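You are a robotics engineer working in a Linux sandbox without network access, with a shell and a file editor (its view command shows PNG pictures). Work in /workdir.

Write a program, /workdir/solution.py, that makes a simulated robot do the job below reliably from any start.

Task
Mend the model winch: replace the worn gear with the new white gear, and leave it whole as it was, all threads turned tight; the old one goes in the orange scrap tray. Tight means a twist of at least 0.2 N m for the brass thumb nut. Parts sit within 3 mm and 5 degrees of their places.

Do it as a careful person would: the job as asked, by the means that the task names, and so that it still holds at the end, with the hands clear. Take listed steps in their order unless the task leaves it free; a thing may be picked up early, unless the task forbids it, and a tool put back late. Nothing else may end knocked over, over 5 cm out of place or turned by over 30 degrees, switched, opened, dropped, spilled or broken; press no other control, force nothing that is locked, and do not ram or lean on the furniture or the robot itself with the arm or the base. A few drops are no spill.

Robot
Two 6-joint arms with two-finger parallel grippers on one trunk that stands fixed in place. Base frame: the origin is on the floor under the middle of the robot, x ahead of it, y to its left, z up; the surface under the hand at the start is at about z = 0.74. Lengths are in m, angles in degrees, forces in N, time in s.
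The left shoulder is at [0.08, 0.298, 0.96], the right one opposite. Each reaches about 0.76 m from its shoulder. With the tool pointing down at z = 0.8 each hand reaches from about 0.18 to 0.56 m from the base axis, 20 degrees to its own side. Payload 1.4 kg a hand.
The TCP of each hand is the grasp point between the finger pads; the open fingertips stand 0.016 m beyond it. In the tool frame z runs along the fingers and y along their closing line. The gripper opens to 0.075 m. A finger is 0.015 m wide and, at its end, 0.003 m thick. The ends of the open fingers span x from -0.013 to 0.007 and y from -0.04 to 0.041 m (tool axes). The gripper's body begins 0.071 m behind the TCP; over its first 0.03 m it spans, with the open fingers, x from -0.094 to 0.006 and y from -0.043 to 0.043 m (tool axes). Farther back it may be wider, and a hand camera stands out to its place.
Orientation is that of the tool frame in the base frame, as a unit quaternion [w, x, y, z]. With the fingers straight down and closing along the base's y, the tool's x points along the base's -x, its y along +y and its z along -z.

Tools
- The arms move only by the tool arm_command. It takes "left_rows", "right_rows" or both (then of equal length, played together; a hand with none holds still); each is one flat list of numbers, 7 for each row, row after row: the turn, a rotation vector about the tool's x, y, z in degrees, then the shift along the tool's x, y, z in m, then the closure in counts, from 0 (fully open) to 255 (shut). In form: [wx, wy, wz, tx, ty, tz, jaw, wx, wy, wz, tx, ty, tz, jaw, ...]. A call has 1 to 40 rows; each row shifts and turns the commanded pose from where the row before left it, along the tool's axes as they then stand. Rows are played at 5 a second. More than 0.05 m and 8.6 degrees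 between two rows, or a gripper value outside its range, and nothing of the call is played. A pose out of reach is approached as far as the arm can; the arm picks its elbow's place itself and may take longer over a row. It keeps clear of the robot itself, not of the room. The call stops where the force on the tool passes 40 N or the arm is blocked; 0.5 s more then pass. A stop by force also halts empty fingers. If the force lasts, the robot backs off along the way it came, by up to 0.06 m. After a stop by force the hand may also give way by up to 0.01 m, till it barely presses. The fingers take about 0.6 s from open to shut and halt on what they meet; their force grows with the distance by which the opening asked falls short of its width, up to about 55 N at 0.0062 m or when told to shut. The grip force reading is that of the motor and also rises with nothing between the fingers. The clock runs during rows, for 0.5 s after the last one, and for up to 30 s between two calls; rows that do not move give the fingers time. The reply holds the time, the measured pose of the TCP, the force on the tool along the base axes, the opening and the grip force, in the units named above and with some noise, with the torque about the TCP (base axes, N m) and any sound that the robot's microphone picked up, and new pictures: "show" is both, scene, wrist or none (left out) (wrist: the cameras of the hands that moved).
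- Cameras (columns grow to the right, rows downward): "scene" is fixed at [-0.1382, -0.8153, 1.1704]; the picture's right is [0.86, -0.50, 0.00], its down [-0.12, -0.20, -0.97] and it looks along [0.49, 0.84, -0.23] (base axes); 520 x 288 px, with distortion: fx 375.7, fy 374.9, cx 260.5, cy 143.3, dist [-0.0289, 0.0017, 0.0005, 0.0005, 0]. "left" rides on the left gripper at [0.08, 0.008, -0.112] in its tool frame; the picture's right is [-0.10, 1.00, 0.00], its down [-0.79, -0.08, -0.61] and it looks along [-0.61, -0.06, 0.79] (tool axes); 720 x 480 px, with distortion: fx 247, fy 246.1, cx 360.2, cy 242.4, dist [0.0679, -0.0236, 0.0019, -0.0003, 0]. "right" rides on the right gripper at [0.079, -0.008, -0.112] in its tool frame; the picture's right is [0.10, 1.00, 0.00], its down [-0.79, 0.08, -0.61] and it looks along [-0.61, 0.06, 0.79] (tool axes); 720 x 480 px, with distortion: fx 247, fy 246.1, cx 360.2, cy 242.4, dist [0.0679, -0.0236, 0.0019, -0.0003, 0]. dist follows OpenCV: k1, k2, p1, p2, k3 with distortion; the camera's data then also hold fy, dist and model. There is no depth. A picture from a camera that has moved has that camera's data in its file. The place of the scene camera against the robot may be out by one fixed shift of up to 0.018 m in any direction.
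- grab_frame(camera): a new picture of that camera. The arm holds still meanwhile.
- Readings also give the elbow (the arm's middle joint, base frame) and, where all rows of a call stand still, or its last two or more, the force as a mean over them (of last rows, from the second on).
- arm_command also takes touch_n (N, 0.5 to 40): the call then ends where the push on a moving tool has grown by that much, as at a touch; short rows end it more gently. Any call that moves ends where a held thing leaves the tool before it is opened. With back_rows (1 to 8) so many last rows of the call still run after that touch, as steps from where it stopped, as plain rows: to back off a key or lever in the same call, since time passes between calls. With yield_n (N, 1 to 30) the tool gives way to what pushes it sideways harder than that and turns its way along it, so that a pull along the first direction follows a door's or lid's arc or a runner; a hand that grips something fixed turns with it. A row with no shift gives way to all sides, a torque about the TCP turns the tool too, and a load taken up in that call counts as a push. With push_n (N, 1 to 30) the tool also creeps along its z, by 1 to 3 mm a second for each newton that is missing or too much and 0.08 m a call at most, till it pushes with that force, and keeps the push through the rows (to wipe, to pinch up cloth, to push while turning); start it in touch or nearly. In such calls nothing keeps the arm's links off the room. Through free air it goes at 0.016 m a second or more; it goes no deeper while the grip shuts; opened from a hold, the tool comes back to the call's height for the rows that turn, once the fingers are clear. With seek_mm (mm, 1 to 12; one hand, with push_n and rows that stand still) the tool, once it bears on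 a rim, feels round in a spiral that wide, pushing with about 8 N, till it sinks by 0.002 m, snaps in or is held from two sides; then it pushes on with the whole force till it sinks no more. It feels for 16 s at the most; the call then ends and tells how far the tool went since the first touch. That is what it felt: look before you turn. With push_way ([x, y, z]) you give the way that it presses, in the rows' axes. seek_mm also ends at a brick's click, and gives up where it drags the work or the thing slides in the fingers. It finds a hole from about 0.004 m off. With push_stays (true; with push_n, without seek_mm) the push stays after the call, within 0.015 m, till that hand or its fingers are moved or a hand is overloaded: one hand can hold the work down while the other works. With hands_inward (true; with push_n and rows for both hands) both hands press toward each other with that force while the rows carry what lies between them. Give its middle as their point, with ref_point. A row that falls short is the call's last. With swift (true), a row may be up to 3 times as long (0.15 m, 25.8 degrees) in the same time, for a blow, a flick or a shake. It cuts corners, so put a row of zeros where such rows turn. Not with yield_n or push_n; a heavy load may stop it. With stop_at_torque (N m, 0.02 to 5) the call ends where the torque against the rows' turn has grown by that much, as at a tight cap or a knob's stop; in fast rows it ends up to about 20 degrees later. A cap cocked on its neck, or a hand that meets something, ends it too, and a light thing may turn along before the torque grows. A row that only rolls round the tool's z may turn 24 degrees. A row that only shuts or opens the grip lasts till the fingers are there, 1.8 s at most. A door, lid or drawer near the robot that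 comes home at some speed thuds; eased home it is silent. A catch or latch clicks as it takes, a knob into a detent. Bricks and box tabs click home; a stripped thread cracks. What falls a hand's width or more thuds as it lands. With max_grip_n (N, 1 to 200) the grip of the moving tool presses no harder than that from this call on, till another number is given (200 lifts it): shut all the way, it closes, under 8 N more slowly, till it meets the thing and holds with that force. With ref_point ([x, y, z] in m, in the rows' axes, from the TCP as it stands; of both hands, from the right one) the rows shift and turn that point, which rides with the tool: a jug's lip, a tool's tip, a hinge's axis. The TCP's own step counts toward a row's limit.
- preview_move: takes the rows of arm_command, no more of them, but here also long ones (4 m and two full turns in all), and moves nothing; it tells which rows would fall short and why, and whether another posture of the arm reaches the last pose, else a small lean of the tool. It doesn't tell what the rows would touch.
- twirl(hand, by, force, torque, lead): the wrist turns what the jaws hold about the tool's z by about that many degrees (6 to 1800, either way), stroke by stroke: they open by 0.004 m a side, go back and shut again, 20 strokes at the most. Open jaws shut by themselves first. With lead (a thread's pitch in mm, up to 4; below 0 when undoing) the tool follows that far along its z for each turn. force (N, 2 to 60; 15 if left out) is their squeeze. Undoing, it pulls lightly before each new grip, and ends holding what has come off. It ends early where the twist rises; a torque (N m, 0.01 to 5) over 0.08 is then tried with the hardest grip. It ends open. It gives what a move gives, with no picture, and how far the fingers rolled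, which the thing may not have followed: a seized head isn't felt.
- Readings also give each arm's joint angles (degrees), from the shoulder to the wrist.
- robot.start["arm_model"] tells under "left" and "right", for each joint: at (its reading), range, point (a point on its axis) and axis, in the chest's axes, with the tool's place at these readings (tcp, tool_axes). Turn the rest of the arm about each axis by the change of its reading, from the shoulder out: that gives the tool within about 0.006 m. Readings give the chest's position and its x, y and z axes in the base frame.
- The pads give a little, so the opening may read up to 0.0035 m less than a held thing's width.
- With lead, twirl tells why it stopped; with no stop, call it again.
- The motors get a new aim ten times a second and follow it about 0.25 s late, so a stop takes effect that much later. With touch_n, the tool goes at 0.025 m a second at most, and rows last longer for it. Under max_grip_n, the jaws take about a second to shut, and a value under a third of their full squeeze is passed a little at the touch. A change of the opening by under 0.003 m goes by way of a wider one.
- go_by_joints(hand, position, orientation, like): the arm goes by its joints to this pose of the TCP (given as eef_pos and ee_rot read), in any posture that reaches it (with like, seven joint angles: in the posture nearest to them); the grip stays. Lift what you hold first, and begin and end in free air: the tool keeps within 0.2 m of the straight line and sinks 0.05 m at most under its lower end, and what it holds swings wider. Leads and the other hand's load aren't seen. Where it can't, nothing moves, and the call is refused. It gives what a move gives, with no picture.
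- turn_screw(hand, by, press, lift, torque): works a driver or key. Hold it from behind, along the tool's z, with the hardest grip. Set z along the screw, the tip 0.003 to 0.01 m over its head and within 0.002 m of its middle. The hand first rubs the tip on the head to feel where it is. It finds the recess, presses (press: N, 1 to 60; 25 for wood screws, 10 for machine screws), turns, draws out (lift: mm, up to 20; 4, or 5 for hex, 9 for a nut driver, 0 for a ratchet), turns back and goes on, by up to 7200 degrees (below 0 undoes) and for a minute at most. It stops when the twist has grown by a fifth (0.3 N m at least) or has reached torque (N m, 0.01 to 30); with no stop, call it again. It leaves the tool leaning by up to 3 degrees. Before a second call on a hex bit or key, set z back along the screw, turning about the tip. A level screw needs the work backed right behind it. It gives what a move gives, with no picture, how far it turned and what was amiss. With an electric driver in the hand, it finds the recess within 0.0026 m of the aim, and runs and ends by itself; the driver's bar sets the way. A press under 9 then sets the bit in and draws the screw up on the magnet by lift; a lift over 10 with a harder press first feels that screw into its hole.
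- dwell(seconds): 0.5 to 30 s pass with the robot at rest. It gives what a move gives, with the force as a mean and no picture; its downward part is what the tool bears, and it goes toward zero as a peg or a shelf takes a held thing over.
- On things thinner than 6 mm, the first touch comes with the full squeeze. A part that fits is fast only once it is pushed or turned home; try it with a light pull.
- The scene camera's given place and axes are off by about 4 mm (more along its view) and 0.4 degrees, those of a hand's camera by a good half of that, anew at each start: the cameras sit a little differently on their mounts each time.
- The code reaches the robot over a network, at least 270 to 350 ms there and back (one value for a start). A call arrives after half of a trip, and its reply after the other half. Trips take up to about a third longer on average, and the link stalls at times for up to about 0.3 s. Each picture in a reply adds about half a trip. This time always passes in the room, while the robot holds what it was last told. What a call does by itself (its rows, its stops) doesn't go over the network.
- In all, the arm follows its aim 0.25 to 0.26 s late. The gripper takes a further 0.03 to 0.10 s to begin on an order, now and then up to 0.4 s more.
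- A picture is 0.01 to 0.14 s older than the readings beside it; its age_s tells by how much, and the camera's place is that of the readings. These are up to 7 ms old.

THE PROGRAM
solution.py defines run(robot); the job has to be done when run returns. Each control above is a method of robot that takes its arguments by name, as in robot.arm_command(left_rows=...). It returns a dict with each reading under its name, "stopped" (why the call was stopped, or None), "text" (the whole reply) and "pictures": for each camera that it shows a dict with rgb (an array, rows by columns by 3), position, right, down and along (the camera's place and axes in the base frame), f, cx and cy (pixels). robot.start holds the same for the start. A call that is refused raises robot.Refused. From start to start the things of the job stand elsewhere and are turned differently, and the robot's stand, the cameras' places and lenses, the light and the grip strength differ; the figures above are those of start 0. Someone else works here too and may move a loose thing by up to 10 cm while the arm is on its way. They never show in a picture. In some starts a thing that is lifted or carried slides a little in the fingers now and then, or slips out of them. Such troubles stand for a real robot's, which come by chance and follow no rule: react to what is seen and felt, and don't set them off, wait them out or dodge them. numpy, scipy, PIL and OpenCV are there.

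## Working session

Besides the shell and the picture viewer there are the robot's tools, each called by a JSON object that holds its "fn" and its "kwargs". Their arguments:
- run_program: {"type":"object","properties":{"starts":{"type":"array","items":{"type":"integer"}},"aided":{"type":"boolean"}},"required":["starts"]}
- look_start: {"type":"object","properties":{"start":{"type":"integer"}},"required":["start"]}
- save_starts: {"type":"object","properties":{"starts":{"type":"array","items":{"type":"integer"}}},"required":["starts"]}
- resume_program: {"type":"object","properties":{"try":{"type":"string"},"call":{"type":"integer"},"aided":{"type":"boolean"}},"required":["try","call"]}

Start 0 reads:
time_s: 0.0
left_eef_pos: [0.3423, 0.2606, 0.9771]
left_ee_rot: [-0.009, 0.0, 1.0, -0.001]
left_ft_force: [-0.2, 0.7, 0.2]
left_ft_torque: [-0.02, 0.03, 0.0]
left_finger_gap: 0.0751
left_grip_force: 0.1
left_joint angles: [6.8, 13.3, 0.0, 90.6, 77.1, 89.8, 6.8]
left_elbow: [0.1437, 0.2903, 1.2151]
right_eef_pos: [0.2615, -0.0742, 1.0153]
right_ee_rot: [-0.005, -0.001, 1.0, -0.01]
right_ft_force: [-0.4, -0.6, -0.1]
right_ft_torque: [0.02, -0.02, 0.0]
right_finger_gap: 0.075
right_grip_force: 0.1
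right_joint angles: [42.8, 15.2, 0.0, 79.3, 86.6, 90.4, 42.7]
right_elbow: [0.1268, -0.2395, 1.2155]
chest position: [-0.0001, 0.0001, 0.96]
chest axes: [[1.0, 0.0, 0.0], [0.0, 1.0, 0.0], [0.0, 0.0, 1.0]]
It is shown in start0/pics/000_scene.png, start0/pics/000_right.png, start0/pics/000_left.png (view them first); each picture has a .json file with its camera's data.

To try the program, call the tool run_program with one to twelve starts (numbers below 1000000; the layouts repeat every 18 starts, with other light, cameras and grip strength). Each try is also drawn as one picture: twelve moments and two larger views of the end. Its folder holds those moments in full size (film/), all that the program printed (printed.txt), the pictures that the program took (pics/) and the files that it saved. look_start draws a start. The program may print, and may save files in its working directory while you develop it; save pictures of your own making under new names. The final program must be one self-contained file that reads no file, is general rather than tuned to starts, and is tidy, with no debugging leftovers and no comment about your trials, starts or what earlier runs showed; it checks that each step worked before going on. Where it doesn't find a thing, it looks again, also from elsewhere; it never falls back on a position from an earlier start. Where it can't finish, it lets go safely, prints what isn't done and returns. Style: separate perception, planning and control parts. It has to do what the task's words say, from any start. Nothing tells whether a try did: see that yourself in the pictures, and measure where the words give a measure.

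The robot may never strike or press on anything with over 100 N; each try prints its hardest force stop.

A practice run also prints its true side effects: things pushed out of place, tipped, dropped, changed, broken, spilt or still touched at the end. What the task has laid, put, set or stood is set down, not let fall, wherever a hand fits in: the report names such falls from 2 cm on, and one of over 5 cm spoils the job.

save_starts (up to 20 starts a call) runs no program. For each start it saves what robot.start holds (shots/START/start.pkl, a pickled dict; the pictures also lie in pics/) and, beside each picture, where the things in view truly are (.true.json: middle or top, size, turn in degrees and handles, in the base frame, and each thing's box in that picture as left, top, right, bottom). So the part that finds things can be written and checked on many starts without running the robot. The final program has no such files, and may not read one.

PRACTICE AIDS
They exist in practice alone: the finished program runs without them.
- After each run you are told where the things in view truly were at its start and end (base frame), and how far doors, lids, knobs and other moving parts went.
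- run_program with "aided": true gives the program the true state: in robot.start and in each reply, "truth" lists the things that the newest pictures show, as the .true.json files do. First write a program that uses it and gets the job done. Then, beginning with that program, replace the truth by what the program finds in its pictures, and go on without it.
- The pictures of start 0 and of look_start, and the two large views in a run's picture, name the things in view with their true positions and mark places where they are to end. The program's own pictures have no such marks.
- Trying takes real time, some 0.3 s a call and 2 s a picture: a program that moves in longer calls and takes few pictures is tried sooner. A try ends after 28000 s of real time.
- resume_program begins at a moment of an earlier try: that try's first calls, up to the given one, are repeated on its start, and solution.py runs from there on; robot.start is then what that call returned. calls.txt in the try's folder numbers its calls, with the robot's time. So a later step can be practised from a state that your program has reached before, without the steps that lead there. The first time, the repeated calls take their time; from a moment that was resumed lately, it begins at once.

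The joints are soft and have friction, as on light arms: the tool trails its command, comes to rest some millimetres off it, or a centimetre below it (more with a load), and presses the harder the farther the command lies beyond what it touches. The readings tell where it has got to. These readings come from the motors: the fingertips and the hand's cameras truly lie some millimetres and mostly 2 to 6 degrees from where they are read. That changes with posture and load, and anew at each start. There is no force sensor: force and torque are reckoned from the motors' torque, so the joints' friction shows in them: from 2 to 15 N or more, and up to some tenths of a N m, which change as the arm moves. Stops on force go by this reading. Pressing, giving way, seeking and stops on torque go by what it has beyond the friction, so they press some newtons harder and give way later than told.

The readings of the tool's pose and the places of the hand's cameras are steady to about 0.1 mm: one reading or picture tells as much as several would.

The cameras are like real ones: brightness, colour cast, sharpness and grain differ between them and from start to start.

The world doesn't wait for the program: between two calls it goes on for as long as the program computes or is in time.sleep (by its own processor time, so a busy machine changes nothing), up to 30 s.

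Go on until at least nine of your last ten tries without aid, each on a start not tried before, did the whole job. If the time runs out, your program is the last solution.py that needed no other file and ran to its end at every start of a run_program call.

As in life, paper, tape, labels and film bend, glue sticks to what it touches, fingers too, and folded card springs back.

```bash
cd /workdir; ls -laR . | head -50; for f in start0/pics/*.json; do echo $f; cat $f; echo; done
```

```text
.:
total 16
drwxr-xr-x  4 agent agent 4096 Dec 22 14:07 .
drwxr-xr-x 22 root  root  4096 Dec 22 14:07 ..
drwxr-xr-x  2 agent agent 4096 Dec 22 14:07 pics
drwxr-xr-x  3 agent agent 4096 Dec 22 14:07 start0

./pics:
total 8
drwxr-xr-x 2 agent agent 4096 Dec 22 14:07 .
drwxr-xr-x 4 agent agent 4096 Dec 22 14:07 ..

./start0:
total 12
drwxr-xr-x 3 agent agent 4096 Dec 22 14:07 .
drwxr-xr-x 4 agent agent 4096 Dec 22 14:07 ..
drwxr-xr-x 2 agent agent 4096 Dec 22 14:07 pics

./start0/pics:
total 1072
drwxr-xr-x 2 agent agent   4096 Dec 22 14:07 .
drwxr-xr-x 3 agent agent   4096 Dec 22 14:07 ..
-rw-r--r-- 1 agent agent    278 Jan  1  1970 000_left.json
-rw-r--r-- 1 agent agent 408701 Jan  1  1970 000_left.png
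-rw-r--r-- 1 agent agent    278 Jan  1  1970 000_right.json
-rw-r--r-- 1 agent agent 431697 Jan  1  1970 000_right.png
-rw-r--r-- 1 agent agent    278 Jan  1  1970 000_scene.json
-rw-r--r-- 1 agent agent 229974 Jan  1  1970 000_scene.png
start0/pics/000_left.json
{"position": [0.2649, 0.2683, 1.0904], "right": [0.098, 0.9952, -0.0018], "down": [0.7976, -0.0775, 0.5982], "along": [0.5951, -0.0601, -0.8014], "f": 247.0, "cx": 360.2, "cy": 242.4, "fy": 246.1, "dist": [0.0679, -0.0236, 0.0019, -0.0003, 0], "model": "radial", "age_s": 0.037}
start0/pics/000_right.json
{"position": [0.1831, -0.0803, 1.1279], "right": [-0.0993, 0.9949, -0.0156], "down": [0.7931, 0.0885, 0.6026], "along": [0.601, 0.0475, -0.7978], "f": 247.0, "cx": 360.2, "cy": 242.4, "fy": 246.1, "dist": [0.0679, -0.0236, 0.0019, -0.0003, 0], "model": "radial", "age_s": 0.046}
start0/pics/000_scene.json
{"position": [-0.1382, -0.8153, 1.1704], "right": [0.8649, -0.5019, 0.0], "down": [-0.1153, -0.1987, -0.9732], "along": [0.4885, 0.8418, -0.2298], "f": 375.7, "cx": 260.5, "cy": 143.3, "fy": 374.9, "dist": [-0.0289, 0.0017, 0.0005, 0.0005, 0], "model": "radial", "age_s": 0.042}
```

View /workdir/start0/pics/000_scene.png

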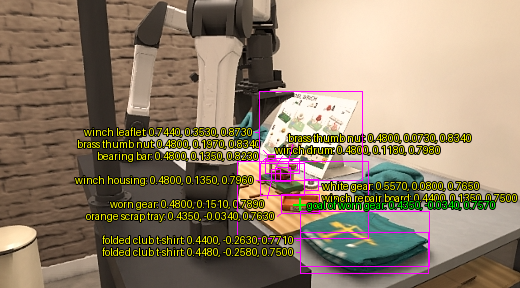

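View /workdir/start0/pics/000_right.png

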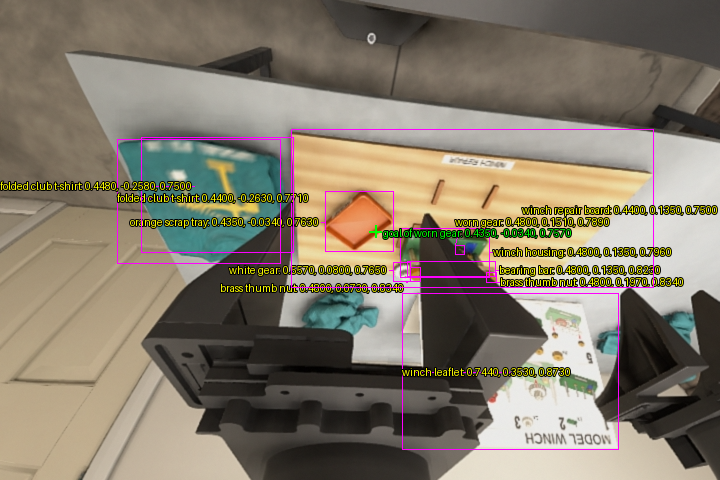

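View /workdir/start0/pics/000_left.png

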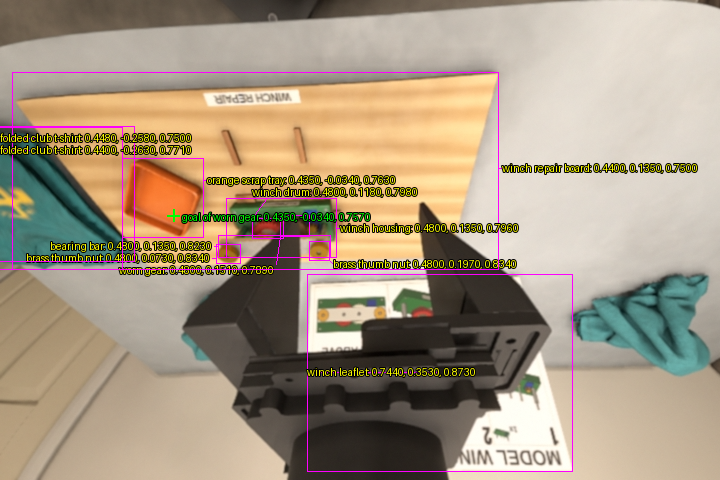

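{"fn": "save_starts", "kwargs": {"starts": [0,1,2,3,4,5,6,7,8,9,10,11,12,13,14,15,16,17]}}

```text
shots/0: start.pkl, pics/000_scene.true.json, pics/000_right.true.json, pics/000_left.true.json
shots/1: start.pkl, pics/000_scene.true.json, pics/000_right.true.json, pics/000_left.true.json
shots/2: start.pkl, pics/000_scene.true.json, pics/000_right.true.json, pics/000_left.true.json
shots/3: start.pkl, pics/000_scene.true.json, pics/000_right.true.json, pics/000_left.true.json
shots/4: start.pkl, pics/000_scene.true.json, pics/000_right.true.json, pics/000_left.true.json
shots/5: start.pkl, pics/000_scene.true.json, pics/000_right.true.json, pics/000_left.true.json
shots/6: start.pkl, pics/000_scene.true.json, pics/000_right.true.json, pics/000_left.true.json
shots/7: start.pkl, pics/000_scene.true.json, pics/000_right.true.json, pics/000_left.true.json
shots/8: start.pkl, pics/000_scene.true.json, pics/000_right.true.json, pics/000_left.true.json
shots/9: start.pkl, pics/000_scene.true.json, pics/000_right.true.json, pics/000_left.true.json
shots/10: start.pkl, pics/000_scene.true.json, pics/000_right.true.json, pics/000_left.true.json
shots/11: start.pkl, pics/000_scene.true.json, pics/000_right.true.json, pics/000_left.true.json
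shots/12: start.pkl, pics/000_scene.true.json, pics/000_right.true.json, pics/000_left.true.json
shots/13: start.pkl, pics/000_scene.true.json, pics/000_right.true.json, pics/000_left.true.json
shots/14: start.pkl, pics/000_scene.true.json, pics/000_right.true.json, pics/000_left.true.json
shots/15: start.pkl, pics/000_scene.true.json, pics/000_right.true.json, pics/000_left.true.json
shots/16: start.pkl, pics/000_scene.true.json, pics/000_right.true.json, pics/000_left.true.json
shots/17: start.pkl, pics/000_scene.true.json, pics/000_right.true.json, pics/000_left.true.json
```

```bash
cd /workdir; ls -R shots/0; cat shots/0/pics/000_left.true.json; echo; cat shots/0/pics/000_scene.true.json; echo; python3 -c "
import pickle
d=pickle.load(open('shots/0/start.pkl','rb'))
for k,v in d.items():
    if k=='pictures':
        for c,p in v.items():
            print(c,{a:(b if a!='rgb' else b.shape) for a,b in p.items()})
    else: print(k,repr(v))
"; nproc; free -g; python3 -V; pip list 2>/dev/null
```

```text
shots/0:
pics
start.pkl

shots/0/pics:
000_left.json
000_left.png
000_left.true.json
000_right.json
000_right.png
000_right.true.json
000_scene.json
000_scene.png
000_scene.true.json
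{"time_s": 0.0, "things": [{"name": "white gear", "centre": [0.557, 0.08, 0.765], "size": [0.041, 0.041, 0.024], "yaw": 84.0, "tilt": 0, "foot_top_z": [0.753, 0.777]}, {"name": "winch drum", "centre": [0.48, 0.118, 0.798], "size": [0.047, 0.047, 0.041], "yaw": -90.0, "tilt": 0, "foot_top_z": [0.777, 0.818], "box": [252, 218, 283, 238]}, {"name": "bearing bar", "centre": [0.48, 0.135, 0.823], "size": [0.148, 0.028, 0.008], "yaw": -90.0, "tilt": 0, "foot_top_z": [0.819, 0.827], "box": [218, 235, 330, 257]}, {"name": "brass thumb nut", "centre": [0.48, 0.197, 0.834], "size": [0.026, 0.026, 0.014], "yaw": -90.0, "tilt": 0, "foot_top_z": [0.827, 0.841], "box": [309, 241, 329, 260]}, {"name": "brass thumb nut", "centre": [0.48, 0.073, 0.834], "size": [0.026, 0.026, 0.014], "yaw": -90.0, "tilt": 0, "foot_top_z": [0.827, 0.841], "box": [216, 244, 240, 263]}, {"name": "worn gear", "centre": [0.48, 0.151, 0.789], "size": [0.041, 0.041, 0.024], "yaw": -90.0, "tilt": 0, "foot_top_z": [0.777, 0.801], "box": [280, 215, 309, 236]}, {"name": "orange scrap tray", "top": [0.435, -0.034, 0.757], "size": [0.09, 0.07], "yaw": -39.0}, {"name": "winch repair board", "centre": [0.44, 0.135, 0.75], "size": [0.56, 0.28, 0.02], "yaw": -90.0, "tilt": 0, "foot_top_z": [0.74, 0.76], "box": [12, 72, 498, 269]}, {"name": "winch housing", "centre": [0.48, 0.135, 0.796], "size": [0.15, 0.07, 0.086], "yaw": -90.0, "tilt": 0, "foot_top_z": [0.753, 0.839], "box": [226, 198, 336, 257]}, {"name": "orange scrap tray", "centre": [0.435, -0.034, 0.763], "size": [0.1, 0.08, 0.02], "yaw": -39.0, "tilt": 0, "foot_top_z": [0.753, 0.773], "box": [122, 158, 203, 237]}, {"name": "folded club t-shirt", "centre": [0.44, -0.263, 0.771], "size": [0.215, 0.244, 0.021], "yaw": -89.0, "tilt": 0, "foot_top_z": [0.761, 0.781],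 "box": [-59, 127, 122, 269]}, {"name": "folded club t-shirt", "centre": [0.448, -0.258, 0.75], "size": [0.215, 0.244, 0.021], "yaw": -91.0, "tilt": 0, "foot_top_z": [0.738, 0.762], "box": [-51, 126, 134, 261]}, {"name": "winch leaflet", "centre": [0.744, 0.353, 0.873], "size": [0.42, 0.193, 0.265], "yaw": -89.0, "tilt": 0, "foot_top_z": [0.74, 1.005], "box": [307, 274, 572, 471]}]}
{"time_s": 0.0, "things": [{"name": "white gear", "centre": [0.557, 0.08, 0.765], "size": [0.041, 0.041, 0.024], "yaw": 84.0, "tilt": 0, "foot_top_z": [0.753, 0.777], "box": [304, 179, 318, 190]}, {"name": "winch drum", "centre": [0.48, 0.118, 0.798], "size": [0.047, 0.047, 0.041], "yaw": -90.0, "tilt": 0, "foot_top_z": [0.777, 0.818], "box": [275, 167, 290, 181]}, {"name": "bearing bar", "centre": [0.48, 0.135, 0.823], "size": [0.148, 0.028, 0.008], "yaw": -90.0, "tilt": 0, "foot_top_z": [0.819, 0.827], "box": [265, 158, 299, 173]}, {"name": "brass thumb nut", "centre": [0.48, 0.197, 0.834], "size": [0.026, 0.026, 0.014], "yaw": -90.0, "tilt": 0, "foot_top_z": [0.827, 0.841], "box": [267, 154, 275, 160]}, {"name": "brass thumb nut", "centre": [0.48, 0.073, 0.834], "size": [0.026, 0.026, 0.014], "yaw": -90.0, "tilt": 0, "foot_top_z": [0.827, 0.841], "box": [288, 163, 297, 170]}, {"name": "worn gear", "centre": [0.48, 0.151, 0.789], "size": [0.041, 0.041, 0.024], "yaw": -90.0, "tilt": 0, "foot_top_z": [0.777, 0.801], "box": [271, 169, 280, 180]}, {"name": "orange scrap tray", "top": [0.435, -0.034, 0.757], "size": [0.09, 0.07], "yaw": -39.0}, {"name": "winch repair board", "centre": [0.44, 0.135, 0.75], "size": [0.56, 0.28, 0.02], "yaw": -90.0, "tilt": 0, "foot_top_z": [0.74, 0.76], "box": [237, 161, 368, 238]}, {"name": "winch housing", "centre": [0.48, 0.135, 0.796], "size": [0.15, 0.07, 0.086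], "yaw": -90.0, "tilt": 0, "foot_top_z": [0.753, 0.839], "box": [260, 163, 304, 195]}, {"name": "orange scrap tray", "centre": [0.435, -0.034, 0.763], "size": [0.1, 0.08, 0.02], "yaw": -39.0, "tilt": 0, "foot_top_z": [0.753, 0.773], "box": [281, 194, 319, 213]}, {"name": "folded club t-shirt", "centre": [0.44, -0.263, 0.771], "size": [0.215, 0.244, 0.021], "yaw": -89.0, "tilt": 0, "foot_top_z": [0.761, 0.781], "box": [300, 211, 429, 266]}, {"name": "folded club t-shirt", "centre": [0.448, -0.258, 0.75], "size": [0.215, 0.244, 0.021], "yaw": -91.0, "tilt": 0, "foot_top_z": [0.738, 0.762], "box": [300, 232, 428, 273]}, {"name": "winch leaflet", "centre": [0.744, 0.353, 0.873], "size": [0.42, 0.193, 0.265], "yaw": -89.0, "tilt": 0, "foot_top_z": [0.74, 1.005], "box": [259, 91, 362, 180]}]}
stopped None
text 'time_s: 0.0\nleft_eef_pos: [0.3423, 0.2606, 0.9771]\nleft_ee_rot: [-0.009, 0.0, 1.0, -0.001]\nleft_ft_force: [-0.2, 0.7, 0.2]\nleft_ft_torque: [-0.02, 0.03, 0.0]\nleft_finger_gap: 0.0751\nleft_grip_force: 0.1\nleft_joint angles: [6.8, 13.3, 0.0, 90.6, 77.1, 89.8, 6.8]\nleft_elbow: [0.1437, 0.2903, 1.2151]\nright_eef_pos: [0.2615, -0.0742, 1.0153]\nright_ee_rot: [-0.005, -0.001, 1.0, -0.01]\nright_ft_force: [-0.4, -0.6, -0.1]\nright_ft_torque: [0.02, -0.02, 0.0]\nright_finger_gap: 0.075\nright_grip_force: 0.1\nright_joint angles: [42.8, 15.2, 0.0, 79.3, 86.6, 90.4, 42.7]\nright_elbow: [0.1268, -0.2395, 1.2155]\nchest position: [-0.0001, 0.0001, 0.96]\nchest axes: [[1.0, 0.0, 0.0], [0.0, 1.0, 0.0], [0.0, 0.0, 1.0]]'
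time_s 0.0
left_eef_pos [0.3423, 0.2606, 0.9771]
left_ee_rot [-0.009, 0.0, 1.0, -0.001]
left_ft_force [-0.2, 0.7, 0.2]
left_ft_torque [-0.02, 0.03, 0.0]
left_finger_gap 0.0751
left_grip_force 0.1
left_joint angles [6.8, 13.3, 0.0, 90.6, 77.1, 89.8, 6.8]
left_elbow [0.1437, 0.2903, 1.2151]
right_eef_pos [0.2615, -0.0742, 1.0153]
right_ee_rot [-0.005, -0.001, 1.0, -0.01]
right_ft_force [-0.4, -0.6, -0.1]
right_ft_torque [0.02, -0.02, 0.0]
right_finger_gap 0.075
right_grip_force 0.1
right_joint angles [42.8, 15.2, 0.0, 79.3, 86.6, 90.4, 42.7]
right_elbow [0.1268, -0.2395, 1.2155]
chest position [-0.0001, 0.0001, 0.96]
chest axes [[1.0, 0.0, 0.0], [0.0, 1.0, 0.0], [0.0, 0.0, 1.0]]
scene {'position': array([-0.1382, -0.8153,  1.1704]), 'right': array([ 0.8649, -0.5019,  0.    ]), 'down': array([-0.1153, -0.1987, -0.9732]), 'along': array([ 0.4885,  0.8418, -0.2298]), 'f': 375.7, 'cx': 260.5, 'cy': 143.3, 'fy': 374.9, 'dist': array([-0.0289,  0.0017,  0.0005,  0.0005,  0.    ]), 'model': 'radial', 'age_s': 0.042, 'rgb': (288, 520, 3)}
right {'position': array([ 0.1831, -0.0803,  1.1279]), 'right': array([-0.0993,  0.9949, -0.0156]), 'down': array([0.7931, 0.0885, 0.6026]), 'along': array([ 0.601 ,  0.0475, -0.7978]), 'f': 247.0, 'cx': 360.2, 'cy': 242.4, 'fy': 246.1, 'dist': array([ 0.0679, -0.0236,  0.0019, -0.0003,  0.    ]), 'model': 'radial', 'age_s': 0.046, 'rgb': (480, 720, 3)}
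left {'position': array([0.2649, 0.2683, 1.0904]), 'right': array([ 0.098 ,  0.9952, -0.0018]), 'down': array([ 0.7976, -0.0775,  0.5982]), 'along': array([ 0.5951, -0.0601, -0.8014]), 'f': 247.0, 'cx': 360.2, 'cy': 242.4, 'fy': 246.1, 'dist': array([ 0.0679, -0.0236,  0.0019, -0.0003,  0.    ]), 'model': 'radial', 'age_s': 0.037, 'rgb': (480, 720, 3)}
arm_model {'left': {'at': [6.76, 13.28, 0.0, 90.56, 77.13, 89.76, 6.78], 'range': [[-148.0, 173.0], [-88.0, 118.0], [0.0, 0.0], [2.0, 175.0], [-88.0, 88.0], [2.0, 178.0], [-118.0, 118.0]], 'point': [[0.06, 0.3, -0.0409], [0.0799, 0.2976, 0.0], [0.0799, 0.2976, 0.0], [0.1401, 0.2905, 0.2569], [0.3905, 0.2608, 0.2566], [0.4285, 0.2563, 0.182], [0.3887, 0.2609, 0.1473]], 'axis': [[0.0, 0.0, -1.0], [0.1176, 0.9931, 0.0], [0.0, 0.0, 0.0], [0.1176, 0.9931, 0.0], [0.1176, 0.9931, 0.0], [0.9929, -0.1176, -0.0168], [0.0172, 0.0022, 0.9999]], 'slides': [False, False, False, False, False, False, False], 'tcp': [0.3425, 0.2606, 0.0171], 'tool_axes': [[-0.9999, -0.0004, 0.0172], [-0.0004, 1.0, -0.0022], [-0.0172, -0.0022, -0.9999]]}, 'right': {'at': [42.83, 15.24, 0.0, 79.29, 86.61, 90.39, 42.69], 'range': [[-148.0, 173.0], [-88.0, 118.0], [0.0, 0.0], [2.0, 175.0], [-88.0, 88.0], [2.0, 178.0], [-118.0, 118.0]], 'point': [[0.06, -0.3, -0.0409], [0.0747, -0.2864, 0.0], [0.0747, -0.2864, 0.0], [0.1256, -0.2392, 0.2547], [0.3081, -0.0699, 0.2952], [0.336, -0.0441, 0.2204], [0.3067, -0.0716, 0.1859]], 'axis': [[0.0, 0.0, 1.0], [-0.6798, 0.7334, 0.0], [0.0, 0.0, 0.0], [-0.6798, 0.7334, 0.0], [-0.6798, 0.7334, 0.0], [-0.7332, -0.6797, 0.02], [-0.01, -0.0186, -0.9998]], 'slides': [False, False, False, False, False, False, False], 'tcp': [0.2614, -0.0742, 0.0554], 'tool_axes': [[-0.9999, -0.0025, 0.0101], [-0.0027, 0.9998, -0.0185], [-0.01, -0.0186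, -0.9998]]}}
2
               total        used        free      shared  buff/cache   available
Mem:               3           0           3           0           0           3
Swap:              0           0           0
Python 3.13.15
```

```bash
cd /workdir; python3 -c "
import cv2,numpy,scipy;print(cv2.__version__,numpy.__version__,scipy.__version__)
import json,pickle
for s in range(18):
    T={}
    for c in ['left','right','scene']:
        for t in json.load(open(f'shots/{s}/pics/000_{c}.true.json'))['things']:
            if 'centre' in t: T[(t['name'],tuple(t['centre']))]=t
    d=pickle.load(open(f'shots/{s}/start.pkl','rb'))
    print('---',s,d['left_eef_pos'],d['right_eef_pos'],d['chest position'],d['pictures']['scene']['position'])
    for (n,c),t in sorted(T.items()):
        print('  ',n,c,t['size'],t['yaw'],t['tilt'],t['foot_top_z'])
"; python3 -c "import matplotlib" ; python3 -c "import torch"; python3 -c "import sklearn"; python3 -c "import mujoco"; which gcc g++ cc
```

```text
4.12.0 2.3.5 1.16.1
--- 0 [0.3423, 0.2606, 0.9771] [0.2615, -0.0742, 1.0153] [-0.0001, 0.0001, 0.96] [-0.1382 -0.8153  1.1704]
   bearing bar (0.48, 0.135, 0.823) [0.148, 0.028, 0.008] -90.0 0 [0.819, 0.827]
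   brass thumb nut (0.48, 0.073, 0.834) [0.026, 0.026, 0.014] -90.0 0 [0.827, 0.841]
   brass thumb nut (0.48, 0.197, 0.834) [0.026, 0.026, 0.014] -90.0 0 [0.827, 0.841]
   folded club t-shirt (0.44, -0.263, 0.771) [0.215, 0.244, 0.021] -89.0 0 [0.761, 0.781]
   folded club t-shirt (0.448, -0.258, 0.75) [0.215, 0.244, 0.021] -91.0 0 [0.738, 0.762]
   orange scrap tray (0.435, -0.034, 0.763) [0.1, 0.08, 0.02] -39.0 0 [0.753, 0.773]
   white gear (0.557, 0.08, 0.765) [0.041, 0.041, 0.024] 84.0 0 [0.753, 0.777]
   winch drum (0.48, 0.118, 0.798) [0.047, 0.047, 0.041] -90.0 0 [0.777, 0.818]
   winch housing (0.48, 0.135, 0.796) [0.15, 0.07, 0.086] -90.0 0 [0.753, 0.839]
   winch leaflet (0.744, 0.353, 0.873) [0.42, 0.193, 0.265] -89.0 0 [0.74, 1.005]
   winch repair board (0.44, 0.135, 0.75) [0.56, 0.28, 0.02] -90.0 0 [0.74, 0.76]
   worn gear (0.48, 0.151, 0.789) [0.041, 0.041, 0.024] -90.0 0 [0.777, 0.801]
--- 1 [0.3316, 0.2159, 0.9777] [0.2657, -0.0572, 1.0032] [0.0001, -0.0001, 0.96] [0.0639 0.9453 1.0919]
   bearing bar (0.48, 0.135, 0.823) [0.148, 0.028, 0.008] -90.0 0 [0.819, 0.827]
   brass thumb nut (0.48, 0.073, 0.834) [0.026, 0.026, 0.014] -90.0 0 [0.827, 0.841]
   brass thumb nut (0.48, 0.197, 0.834) [0.026, 0.026, 0.014] -90.0 0 [0.827, 0.841]
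   folded club t-shirt (0.44, -0.263, 0.771) [0.215, 0.244, 0.021] -89.0 0 [0.761, 0.781]
   folded club t-shirt (0.448, -0.258, 0.75) [0.215, 0.244, 0.021] -91.0 0 [0.738, 0.762]
   orange scrap tray (0.47, -0.043, 0.763) [0.1, 0.08, 0.02] -80.0 0 [0.753, 0.773]
   white gear (0.349, 0.123, 0.765) [0.041, 0.041, 0.024] 104.0 0 [0.753, 0.777]
   winch drum (0.48, 0.118, 0.798) [0.047, 0.047, 0.041] -90.0 0 [0.777, 0.818]
   winch housing (0.48, 0.135, 0.796) [0.15, 0.07, 0.086] -90.0 0 [0.753, 0.839]
   winch repair board (0.44, 0.135, 0.75) [0.56, 0.28, 0.02] -90.0 0 [0.74, 0.76]
   worn gear (0.48, 0.151, 0.789) [0.041, 0.041, 0.024] -90.0 0 [0.777, 0.801]
--- 2 [0.3321, 0.2154, 0.9777] [0.2646, -0.0664, 0.9772] [0.0, 0.0, 0.96] [-0.0464  0.8531  1.1554]
   bearing bar (0.48, 0.135, 0.823) [0.148, 0.028, 0.008] -90.0 0 [0.819, 0.827]
   brass thumb nut (0.48, 0.073, 0.834) [0.026, 0.026, 0.014] -90.0 0 [0.827, 0.841]
   brass thumb nut (0.48, 0.197, 0.834) [0.026, 0.026, 0.014] -90.0 0 [0.827, 0.841]
   folded club t-shirt (0.44, -0.263, 0.771) [0.215, 0.244, 0.021] -89.0 0 [0.761, 0.781]
   folded club t-shirt (0.448, -0.258, 0.75) [0.215, 0.244, 0.021] -91.0 0 [0.738, 0.762]
   orange scrap tray (0.476, -0.033, 0.763) [0.1, 0.08, 0.02] -6.0 0 [0.753, 0.773]
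   white gear (0.376, 0.019, 0.765) [0.041, 0.041, 0.024] 59.0 0 [0.753, 0.777]
   winch drum (0.48, 0.119, 0.798) [0.047, 0.047, 0.041] -90.0 0 [0.777, 0.818]
   winch housing (0.48, 0.135, 0.796) [0.15, 0.07, 0.086] -90.0 0 [0.753, 0.839]
   winch leaflet (0.743, 0.325, 0.873) [0.42, 0.193, 0.265] -84.0 0 [0.74, 1.005]
   winch repair board (0.44, 0.135, 0.75) [0.56, 0.28, 0.02] -90.0 0 [0.74, 0.76]
   worn gear (0.48, 0.152, 0.789) [0.041, 0.041, 0.024] -90.0 0 [0.777, 0.801]
--- 3 [0.2901, 0.2695, 0.9775] [0.2722, -0.0071, 0.9778] [0.0001, 0.0, 0.9601] [-0.0381  0.9473  1.1708]
   bearing bar (0.48, 0.185, 0.823) [0.148, 0.028, 0.008] -90.0 0 [0.819, 0.827]
   brass thumb nut (0.48, 0.123, 0.834) [0.026, 0.026, 0.014] -90.0 0 [0.827, 0.841]
   brass thumb nut (0.48, 0.247, 0.834) [0.026, 0.026, 0.014] -90.0 0 [0.827, 0.841]
   folded club t-shirt (0.44, -0.213, 0.771) [0.215, 0.244, 0.021] -89.0 0 [0.761, 0.781]
   folded club t-shirt (0.448, -0.208, 0.75) [0.215, 0.244, 0.021] -91.0 0 [0.738, 0.762]
   orange scrap tray (0.458, 0.018, 0.763) [0.1, 0.08, 0.02] 81.0 0 [0.753, 0.773]
   white gear (0.327, 0.027, 0.765) [0.041, 0.041, 0.024] -80.0 0 [0.753, 0.777]
   winch drum (0.48, 0.168, 0.798) [0.047, 0.047, 0.041] -90.0 0 [0.777, 0.818]
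   winch housing (0.48, 0.185, 0.796) [0.15, 0.07, 0.086] -90.0 0 [0.753, 0.839]
   winch repair board (0.44, 0.185, 0.75) [0.56, 0.28, 0.02] -90.0 0 [0.74, 0.76]
   worn gear (0.48, 0.201, 0.789) [0.041, 0.041, 0.024] -90.0 0 [0.777, 0.801]
--- 4 [0.3282, 0.2158, 0.977] [0.3213, -0.0999, 0.9774] [-0.0001, -0.0001, 0.9601] [-0.077   0.8159  1.1269]
   bearing bar (0.53, 0.135, 0.823) [0.148, 0.028, 0.008] -90.0 0 [0.819, 0.827]
   brass thumb nut (0.53, 0.073, 0.834) [0.026, 0.026, 0.014] -90.0 0 [0.827, 0.841]
   brass thumb nut (0.53, 0.197, 0.834) [0.026, 0.026, 0.014] -90.0 0 [0.827, 0.841]
   folded club t-shirt (0.49, -0.263, 0.771) [0.215, 0.244, 0.021] -89.0 0 [0.761, 0.781]
   folded club t-shirt (0.498, -0.258, 0.75) [0.215, 0.244, 0.021] -91.0 0 [0.738, 0.762]
   orange scrap tray (0.545, -0.065, 0.763) [0.1, 0.08, 0.02] -90.0 0 [0.753, 0.773]
   white gear (0.443, 0.06, 0.765) [0.041, 0.041, 0.024] -81.0 0 [0.753, 0.777]
   winch drum (0.53, 0.119, 0.798) [0.047, 0.047, 0.041] -90.0 0 [0.777, 0.818]
   winch housing (0.53, 0.135, 0.796) [0.15, 0.07, 0.086] -90.0 0 [0.753, 0.839]
   winch repair board (0.49, 0.135, 0.75) [0.56, 0.28, 0.02] -90.0 0 [0.74, 0.76]
   worn gear (0.53, 0.152, 0.789) [0.041, 0.041, 0.024] -90.0 0 [0.777, 0.801]
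--- 5 [0.252, 0.1029, 1.0282] [0.2982, -0.1518, 1.0207] [-0.0002, 0.0, 0.96] [0.1161 0.8368 1.0954]
   bearing bar (0.43, 0.035, 0.823) [0.148, 0.028, 0.008] -90.0 0 [0.819, 0.827]
   brass thumb nut (0.43, -0.027, 0.834) [0.026, 0.026, 0.014] -90.0 0 [0.827, 0.841]
   brass thumb nut (0.43, 0.097, 0.834) [0.026, 0.026, 0.014] -90.0 0 [0.827, 0.841]
   folded club t-shirt (0.39, -0.363, 0.771) [0.215, 0.244, 0.021] -89.0 0 [0.761, 0.781]
   folded club t-shirt (0.398, -0.358, 0.75) [0.215, 0.244, 0.021] -91.0 0 [0.738, 0.762]
   orange scrap tray (0.421, -0.15, 0.763) [0.1, 0.08, 0.02] 140.0 0 [0.753, 0.773]
   white gear (0.297, 0.036, 0.765) [0.041, 0.041, 0.024] 145.0 0 [0.753, 0.777]
   winch drum (0.43, 0.018, 0.798) [0.047, 0.047, 0.041] -90.0 0 [0.777, 0.818]
   winch housing (0.43, 0.035, 0.796) [0.15, 0.07, 0.086] -90.0 0 [0.753, 0.839]
   winch repair board (0.39, 0.035, 0.75) [0.56, 0.28, 0.02] -90.0 0 [0.74, 0.76]
   worn gear (0.43, 0.051, 0.789) [0.041, 0.041, 0.024] -90.0 0 [0.777, 0.801]
--- 6 [0.2947, 0.1557, 1.0029] [0.2701, -0.0499, 0.9767] [0.0001, 0.0, 0.96] [0.1243 0.9585 1.1846]
   bearing bar (0.43, 0.085, 0.823) [0.148, 0.028, 0.008] -90.0 0 [0.819, 0.827]
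   brass thumb nut (0.43, 0.023, 0.834) [0.026, 0.026, 0.014] -90.0 0 [0.827, 0.841]
   brass thumb nut (0.43, 0.147, 0.834) [0.026, 0.026, 0.014] -90.0 0 [0.827, 0.841]
   folded club t-shirt (0.39, -0.313, 0.771) [0.215, 0.244, 0.021] -89.0 0 [0.761, 0.781]
   folded club t-shirt (0.398, -0.308, 0.75) [0.215, 0.244, 0.021] -91.0 0 [0.738, 0.762]
   orange scrap tray (0.428, -0.074, 0.763) [0.1, 0.08, 0.02] -34.0 0 [0.753, 0.773]
   white gear (0.254, -0.018, 0.765) [0.041, 0.041, 0.024] -123.0 0 [0.753, 0.777]
   winch drum (0.43, 0.069, 0.798) [0.047, 0.047, 0.041] -90.0 0 [0.777, 0.818]
   winch housing (0.43, 0.085, 0.796) [0.15, 0.07, 0.086] -90.0 0 [0.753, 0.839]
   winch leaflet (0.653, 0.286, 0.873) [0.42, 0.193, 0.265] -92.0 0 [0.74, 1.005]
   winch repair board (0.39, 0.085, 0.75) [0.56, 0.28, 0.02] -90.0 0 [0.74, 0.76]
   worn gear (0.43, 0.102, 0.789) [0.041, 0.041, 0.024] -90.0 0 [0.777, 0.801]
--- 7 [0.2851, 0.2721, 0.9775] [0.2731, -0.0247, 0.977] [-0.0001, -0.0001, 0.9599] [0.0501 0.9169 1.1726]
   bearing bar (0.53, 0.185, 0.823) [0.148, 0.028, 0.008] -90.0 0 [0.819, 0.827]
   brass thumb nut (0.53, 0.123, 0.834) [0.026, 0.026, 0.014] -90.0 0 [0.827, 0.841]
   brass thumb nut (0.53, 0.247, 0.834) [0.026, 0.026, 0.014] -90.0 0 [0.827, 0.841]
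   folded club t-shirt (0.49, -0.213, 0.771) [0.215, 0.244, 0.021] -89.0 0 [0.761, 0.781]
   folded club t-shirt (0.498, -0.208, 0.75) [0.215, 0.244, 0.021] -91.0 0 [0.738, 0.762]
   orange scrap tray (0.441, 0.003, 0.763) [0.1, 0.08, 0.02] -153.0 0 [0.753, 0.773]
   white gear (0.428, 0.189, 0.765) [0.041, 0.041, 0.024] 44.0 0 [0.753, 0.777]
   winch drum (0.53, 0.169, 0.798) [0.047, 0.047, 0.041] -90.0 0 [0.777, 0.818]
   winch housing (0.53, 0.185, 0.796) [0.15, 0.07, 0.086] -90.0 0 [0.753, 0.839]
   winch repair board (0.49, 0.185, 0.75) [0.56, 0.28, 0.02] -90.0 0 [0.74, 0.76]
   worn gear (0.53, 0.202, 0.789) [0.041, 0.041, 0.024] -90.0 0 [0.777, 0.801]
--- 8 [0.3575, 0.2343, 0.9776] [0.2546, -0.0979, 1.0164] [0.0, -0.0001, 0.96] [0.0666 0.8009 1.2421]
   bearing bar (0.43, 0.085, 0.823) [0.148, 0.028, 0.008] -90.0 0 [0.819, 0.827]
   brass thumb nut (0.43, 0.023, 0.834) [0.026, 0.026, 0.014] -90.0 0 [0.827, 0.841]
   brass thumb nut (0.43, 0.147, 0.834) [0.026, 0.026, 0.014] -90.0 0 [0.827, 0.841]
   folded club t-shirt (0.39, -0.313, 0.771) [0.215, 0.244, 0.021] -89.0 0 [0.761, 0.781]
   folded club t-shirt (0.398, -0.308, 0.75) [0.215, 0.244, 0.021] -91.0 0 [0.738, 0.762]
   orange scrap tray (0.449, -0.093, 0.763) [0.1, 0.08, 0.02] -107.0 0 [0.753, 0.773]
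   white gear (0.505, 0.039, 0.765) [0.041, 0.041, 0.024] 19.0 0 [0.753, 0.777]
   winch drum (0.43, 0.068, 0.798) [0.047, 0.047, 0.041] -90.0 0 [0.777, 0.818]
   winch housing (0.43, 0.085, 0.796) [0.15, 0.07, 0.086] -90.0 0 [0.753, 0.839]
   winch leaflet (0.678, 0.241, 0.873) [0.42, 0.193, 0.265] -96.0 0 [0.74, 1.005]
   winch repair board (0.39, 0.085, 0.75) [0.56, 0.28, 0.02] -90.0 0 [0.74, 0.76]
   worn gear (0.43, 0.101, 0.789) [0.041, 0.041, 0.024] -90.0 0 [0.777, 0.801]
--- 9 [0.3364, 0.2763, 0.9777] [0.2636, -0.069, 0.978] [-0.0, 0.0, 0.9601] [-0.2135  0.7193  1.1122]
   bearing bar (0.48, 0.135, 0.823) [0.148, 0.028, 0.008] -90.0 0 [0.819, 0.827]
   brass thumb nut (0.48, 0.073, 0.834) [0.026, 0.026, 0.014] -90.0 0 [0.827, 0.841]
   brass thumb nut (0.48, 0.197, 0.834) [0.026, 0.026, 0.014] -90.0 0 [0.827, 0.841]
   folded club t-shirt (0.44, -0.263, 0.771) [0.215, 0.244, 0.021] -89.0 0 [0.761, 0.781]
   folded club t-shirt (0.448, -0.258, 0.75) [0.215, 0.244, 0.021] -91.0 0 [0.738, 0.762]
   orange scrap tray (0.528, -0.01, 0.763) [0.1, 0.08, 0.02] -179.0 0 [0.753, 0.773]
   white gear (0.358, 0.054, 0.765) [0.041, 0.041, 0.024] -19.0 0 [0.753, 0.777]
   winch drum (0.48, 0.119, 0.798) [0.047, 0.047, 0.041] -90.0 0 [0.777, 0.818]
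   winch housing (0.48, 0.135, 0.796) [0.15, 0.07, 0.086] -90.0 0 [0.753, 0.839]
   winch leaflet (0.751, 0.297, 0.873) [0.42, 0.193, 0.265] -86.0 0 [0.74, 1.005]
   winch repair board (0.44, 0.135, 0.75) [0.56, 0.28, 0.02] -90.0 0 [0.74, 0.76]
   worn gear (0.48, 0.152, 0.789) [0.041, 0.041, 0.024] -90.0 0 [0.777, 0.801]
--- 10 [0.3018, 0.143, 0.978] [0.3169, -0.1083, 0.9782] [0.0001, -0.0002, 0.9599] [0.1006 0.8652 1.1332]
   bearing bar (0.43, 0.035, 0.823) [0.148, 0.028, 0.008] -90.0 0 [0.819, 0.827]
   brass thumb nut (0.43, -0.027, 0.834) [0.026, 0.026, 0.014] -90.0 0 [0.827, 0.841]
   brass thumb nut (0.43, 0.097, 0.834) [0.026, 0.026, 0.014] -90.0 0 [0.827, 0.841]
   folded club t-shirt (0.39, -0.363, 0.771) [0.215, 0.244, 0.021] -89.0 0 [0.761, 0.781]
   folded club t-shirt (0.398, -0.358, 0.75) [0.215, 0.244, 0.021] -91.0 0 [0.738, 0.762]
   orange scrap tray (0.423, -0.148, 0.763) [0.1, 0.08, 0.02] 16.0 0 [0.753, 0.773]Traceback (most recent call last):
  File "<string>", line 12, in <module>
    print('  ',n,c,t['size'],t['yaw'],t['tilt'],t['foot_top_z'])
                   ~^^^^^^^^
KeyError: 'size'
Traceback (most recent call last):
  File "<string>", line 1, in <module>
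    import matplotlib
ModuleNotFoundError: No module named 'matplotlib'
Traceback (most recent call last):
  File "<string>", line 1, in <module>
    import torch
ModuleNotFoundError: No module named 'torch'
Traceback (most recent call last):
  File "<string>", line 1, in <module>
    import sklearn
ModuleNotFoundError: No module named 'sklearn'
which: no gcc in (/usr/local/sbin:/usr/local/bin:/usr/sbin:/usr/bin:/sbin:/bin)
which: no g++ in (/usr/local/sbin:/usr/local/bin:/usr/sbin:/usr/bin:/sbin:/bin)
which: no cc in (/usr/local/sbin:/usr/local/bin:/usr/sbin:/usr/bin:/sbin:/bin)
```

```bash
cd /workdir; python3 -c "
import json,pickle
for s in range(10,18):
    T={}
    for c in ['left','right','scene']:
        for t in json.load(open(f'shots/{s}/pics/000_{c}.true.json'))['things']:
            if 'centre' in t: T[(t['name'],tuple(t['centre']))]=t
    d=pickle.load(open(f'shots/{s}/start.pkl','rb'))
    print('---',s,d['left_eef_pos'],d['right_eef_pos'],d['pictures']['scene']['position'])
    for (n,c),t in sorted(T.items()):
        if 'size' not in t: print('  ',t); continue
        if n in ('orange scrap tray','white gear','winch housing','winch leaflet','worn gear'): print('  ',n,c,t['yaw'])
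"
cat > mont.py <<'E'
import sys,cv2,numpy as np
def montage(ims,cols,scale=1.0):
    ims=[cv2.resize(i,None,fx=scale,fy=scale,interpolation=cv2.INTER_AREA if scale<1 else cv2.INTER_CUBIC) for i in ims]
    h=max(i.shape[0] for i in ims);w=max(i.shape[1] for i in ims)
    rows=(len(ims)+cols-1)//cols
    M=np.zeros((rows*h,cols*w,3),np.uint8)
    for k,i in enumerate(ims):
        M[k//cols*h:k//cols*h+i.shape[0],k%cols*w:k%cols*w+i.shape[1]]=i
    return M
if __name__=='__main__':
    out,cols,scale=sys.argv[1],int(sys.argv[2]),float(sys.argv[3])
    cv2.imwrite(out,montage([cv2.imread(f) for f in sys.argv[4:]],cols,scale))
E
mkdir -p v; python3 mont.py v/m1.png 3 0.75 shots/{0,1,2,3,4,5,6,7,8}/pics/000_left.png;  python3 mont.py v/m2.png 3 1 shots/{0,1,2,3,4,5,6,7,8}/pics/000_scene.png
```

```text
--- 10 [0.3018, 0.143, 0.978] [0.3169, -0.1083, 0.9782] [0.1006 0.8652 1.1332]
   orange scrap tray (0.423, -0.148, 0.763) 16.0
   {'name': 'teal club t-shirt', 'centre': [0.704, -0.157, 0.775], 'corners': [[0.597, -0.126, 0.742], [0.728, -0.248, 0.785], [0.793, -0.141, 0.751], [0.733, -0.042, 0.751]], 'top_z': 0.831, 'own_corners': [[0.73, -0.2, 0.741], [0.693, -0.16, 0.741], [0.729, -0.047, 0.741], [0.738, -0.127, 0.741]], 'lies_open': 0.16, 'neck': [0.723, -0.133, 0.806], 'box': [174, 134, 203, 172]}
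   white gear (0.265, -0.037, 0.765) -42.0
   winch housing (0.43, 0.035, 0.796) -90.0
   winch leaflet (0.645, 0.187, 0.873) -91.0
   worn gear (0.43, 0.051, 0.789) -90.0
--- 11 [0.2914, 0.1632, 0.9779] [0.2601, -0.0807, 1.0152] [0.0355 0.8657 1.1294]
   orange scrap tray (0.357, -0.048, 0.763) -177.0
   white gear (0.28, 0.086, 0.765) 68.0
   winch housing (0.38, 0.085, 0.796) -90.0
   winch leaflet (0.668, 0.269, 0.873) -78.0
   worn gear (0.38, 0.102, 0.789) -90.0
--- 12 [0.3099, 0.236, 0.9791] [0.2677, -0.0597, 0.9773] [-0.1196  0.8831  1.222 ]
   orange scrap tray (0.396, -0.046, 0.763) 69.0
   {'name': 'teal club t-shirt', 'centre': [0.654, -0.057, 0.775], 'corners': [[0.547, -0.026, 0.742], [0.678, -0.148, 0.785], [0.743, -0.041, 0.751], [0.683, 0.058, 0.751]], 'top_z': 0.831, 'own_corners': [[0.68, -0.1, 0.741], [0.643, -0.06, 0.741], [0.679, 0.053, 0.741], [0.688, -0.027, 0.741]], 'lies_open': 0.16, 'neck': [0.673, -0.033, 0.806], 'box': [191, 124, 237, 164]}
   white gear (0.229, 0.05, 0.765) -9.0
   winch housing (0.38, 0.135, 0.796) -90.0
   winch leaflet (0.64, 0.307, 0.873) -89.0
   worn gear (0.38, 0.151, 0.789) -90.0
--- 13 [0.2641, 0.077, 1.0223] [0.3415, -0.1989, 0.9776] [0.2412 0.8567 1.1266]
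   orange scrap tray (0.288, -0.178, 0.763) 66.0
   {'name': 'teal club t-shirt', 'centre': [0.704, -0.207, 0.775], 'corners': [[0.597, -0.176, 0.742], [0.728, -0.298, 0.785], [0.793, -0.191, 0.751], [0.733, -0.092, 0.751]], 'top_z': 0.831, 'own_corners': [[0.73, -0.25, 0.741], [0.693, -0.21, 0.741], [0.729, -0.097, 0.741], [0.738, -0.177, 0.741]], 'lies_open': 0.16, 'neck': [0.723, -0.183, 0.806], 'box': [196, 142, 237, 180]}
   white gear (0.302, -0.021, 0.765) -62.0
   winch housing (0.43, -0.015, 0.796) -90.0
   worn gear (0.43, 0.001, 0.789) -90.0
--- 14 [0.3462, 0.2574, 0.9779] [0.2742, -0.0095, 0.9771] [-0.1046  0.7956  1.0777]
   orange scrap tray (0.452, -0.025, 0.763) 121.0
   white gear (0.502, 0.269, 0.765) -173.0
   winch housing (0.48, 0.135, 0.796) -90.0
   winch leaflet (0.767, 0.312, 0.873) -93.0
   worn gear (0.48, 0.151, 0.789) -90.0
--- 15 [0.3049, 0.1365, 0.9781] [0.2961, -0.1494, 1.0081] [-0.02   -0.6088  1.2536]
   orange scrap tray (0.445, -0.165, 0.763) -90.0
   white gear (0.355, -0.132, 0.765) 99.0
   winch housing (0.43, 0.035, 0.796) -90.0
   winch leaflet (0.711, 0.22, 0.873) -97.0
   worn gear (0.43, 0.052, 0.789) -90.0
--- 16 [0.2733, 0.2857, 0.9976] [0.2728, -0.0312, 0.9772] [-0.1852  0.7661  1.0593]
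   orange scrap tray (0.458, -0.007, 0.763) -34.0
   white gear (0.409, 0.311, 0.765) -148.0
   winch housing (0.48, 0.185, 0.796) -90.0
   worn gear (0.48, 0.202, 0.789) -90.0
--- 17 [0.2824, 0.433, 0.9751] [0.3207, -0.2308, 0.9776] [-0.1099 -0.6313  1.1735]
   orange scrap tray (0.495, -0.215, 0.763) -90.0
   white gear (0.345, -0.242, 0.765) -97.0
   winch housing (0.48, -0.015, 0.796) -90.0
   worn gear (0.48, 0.001, 0.789) -90.0
```

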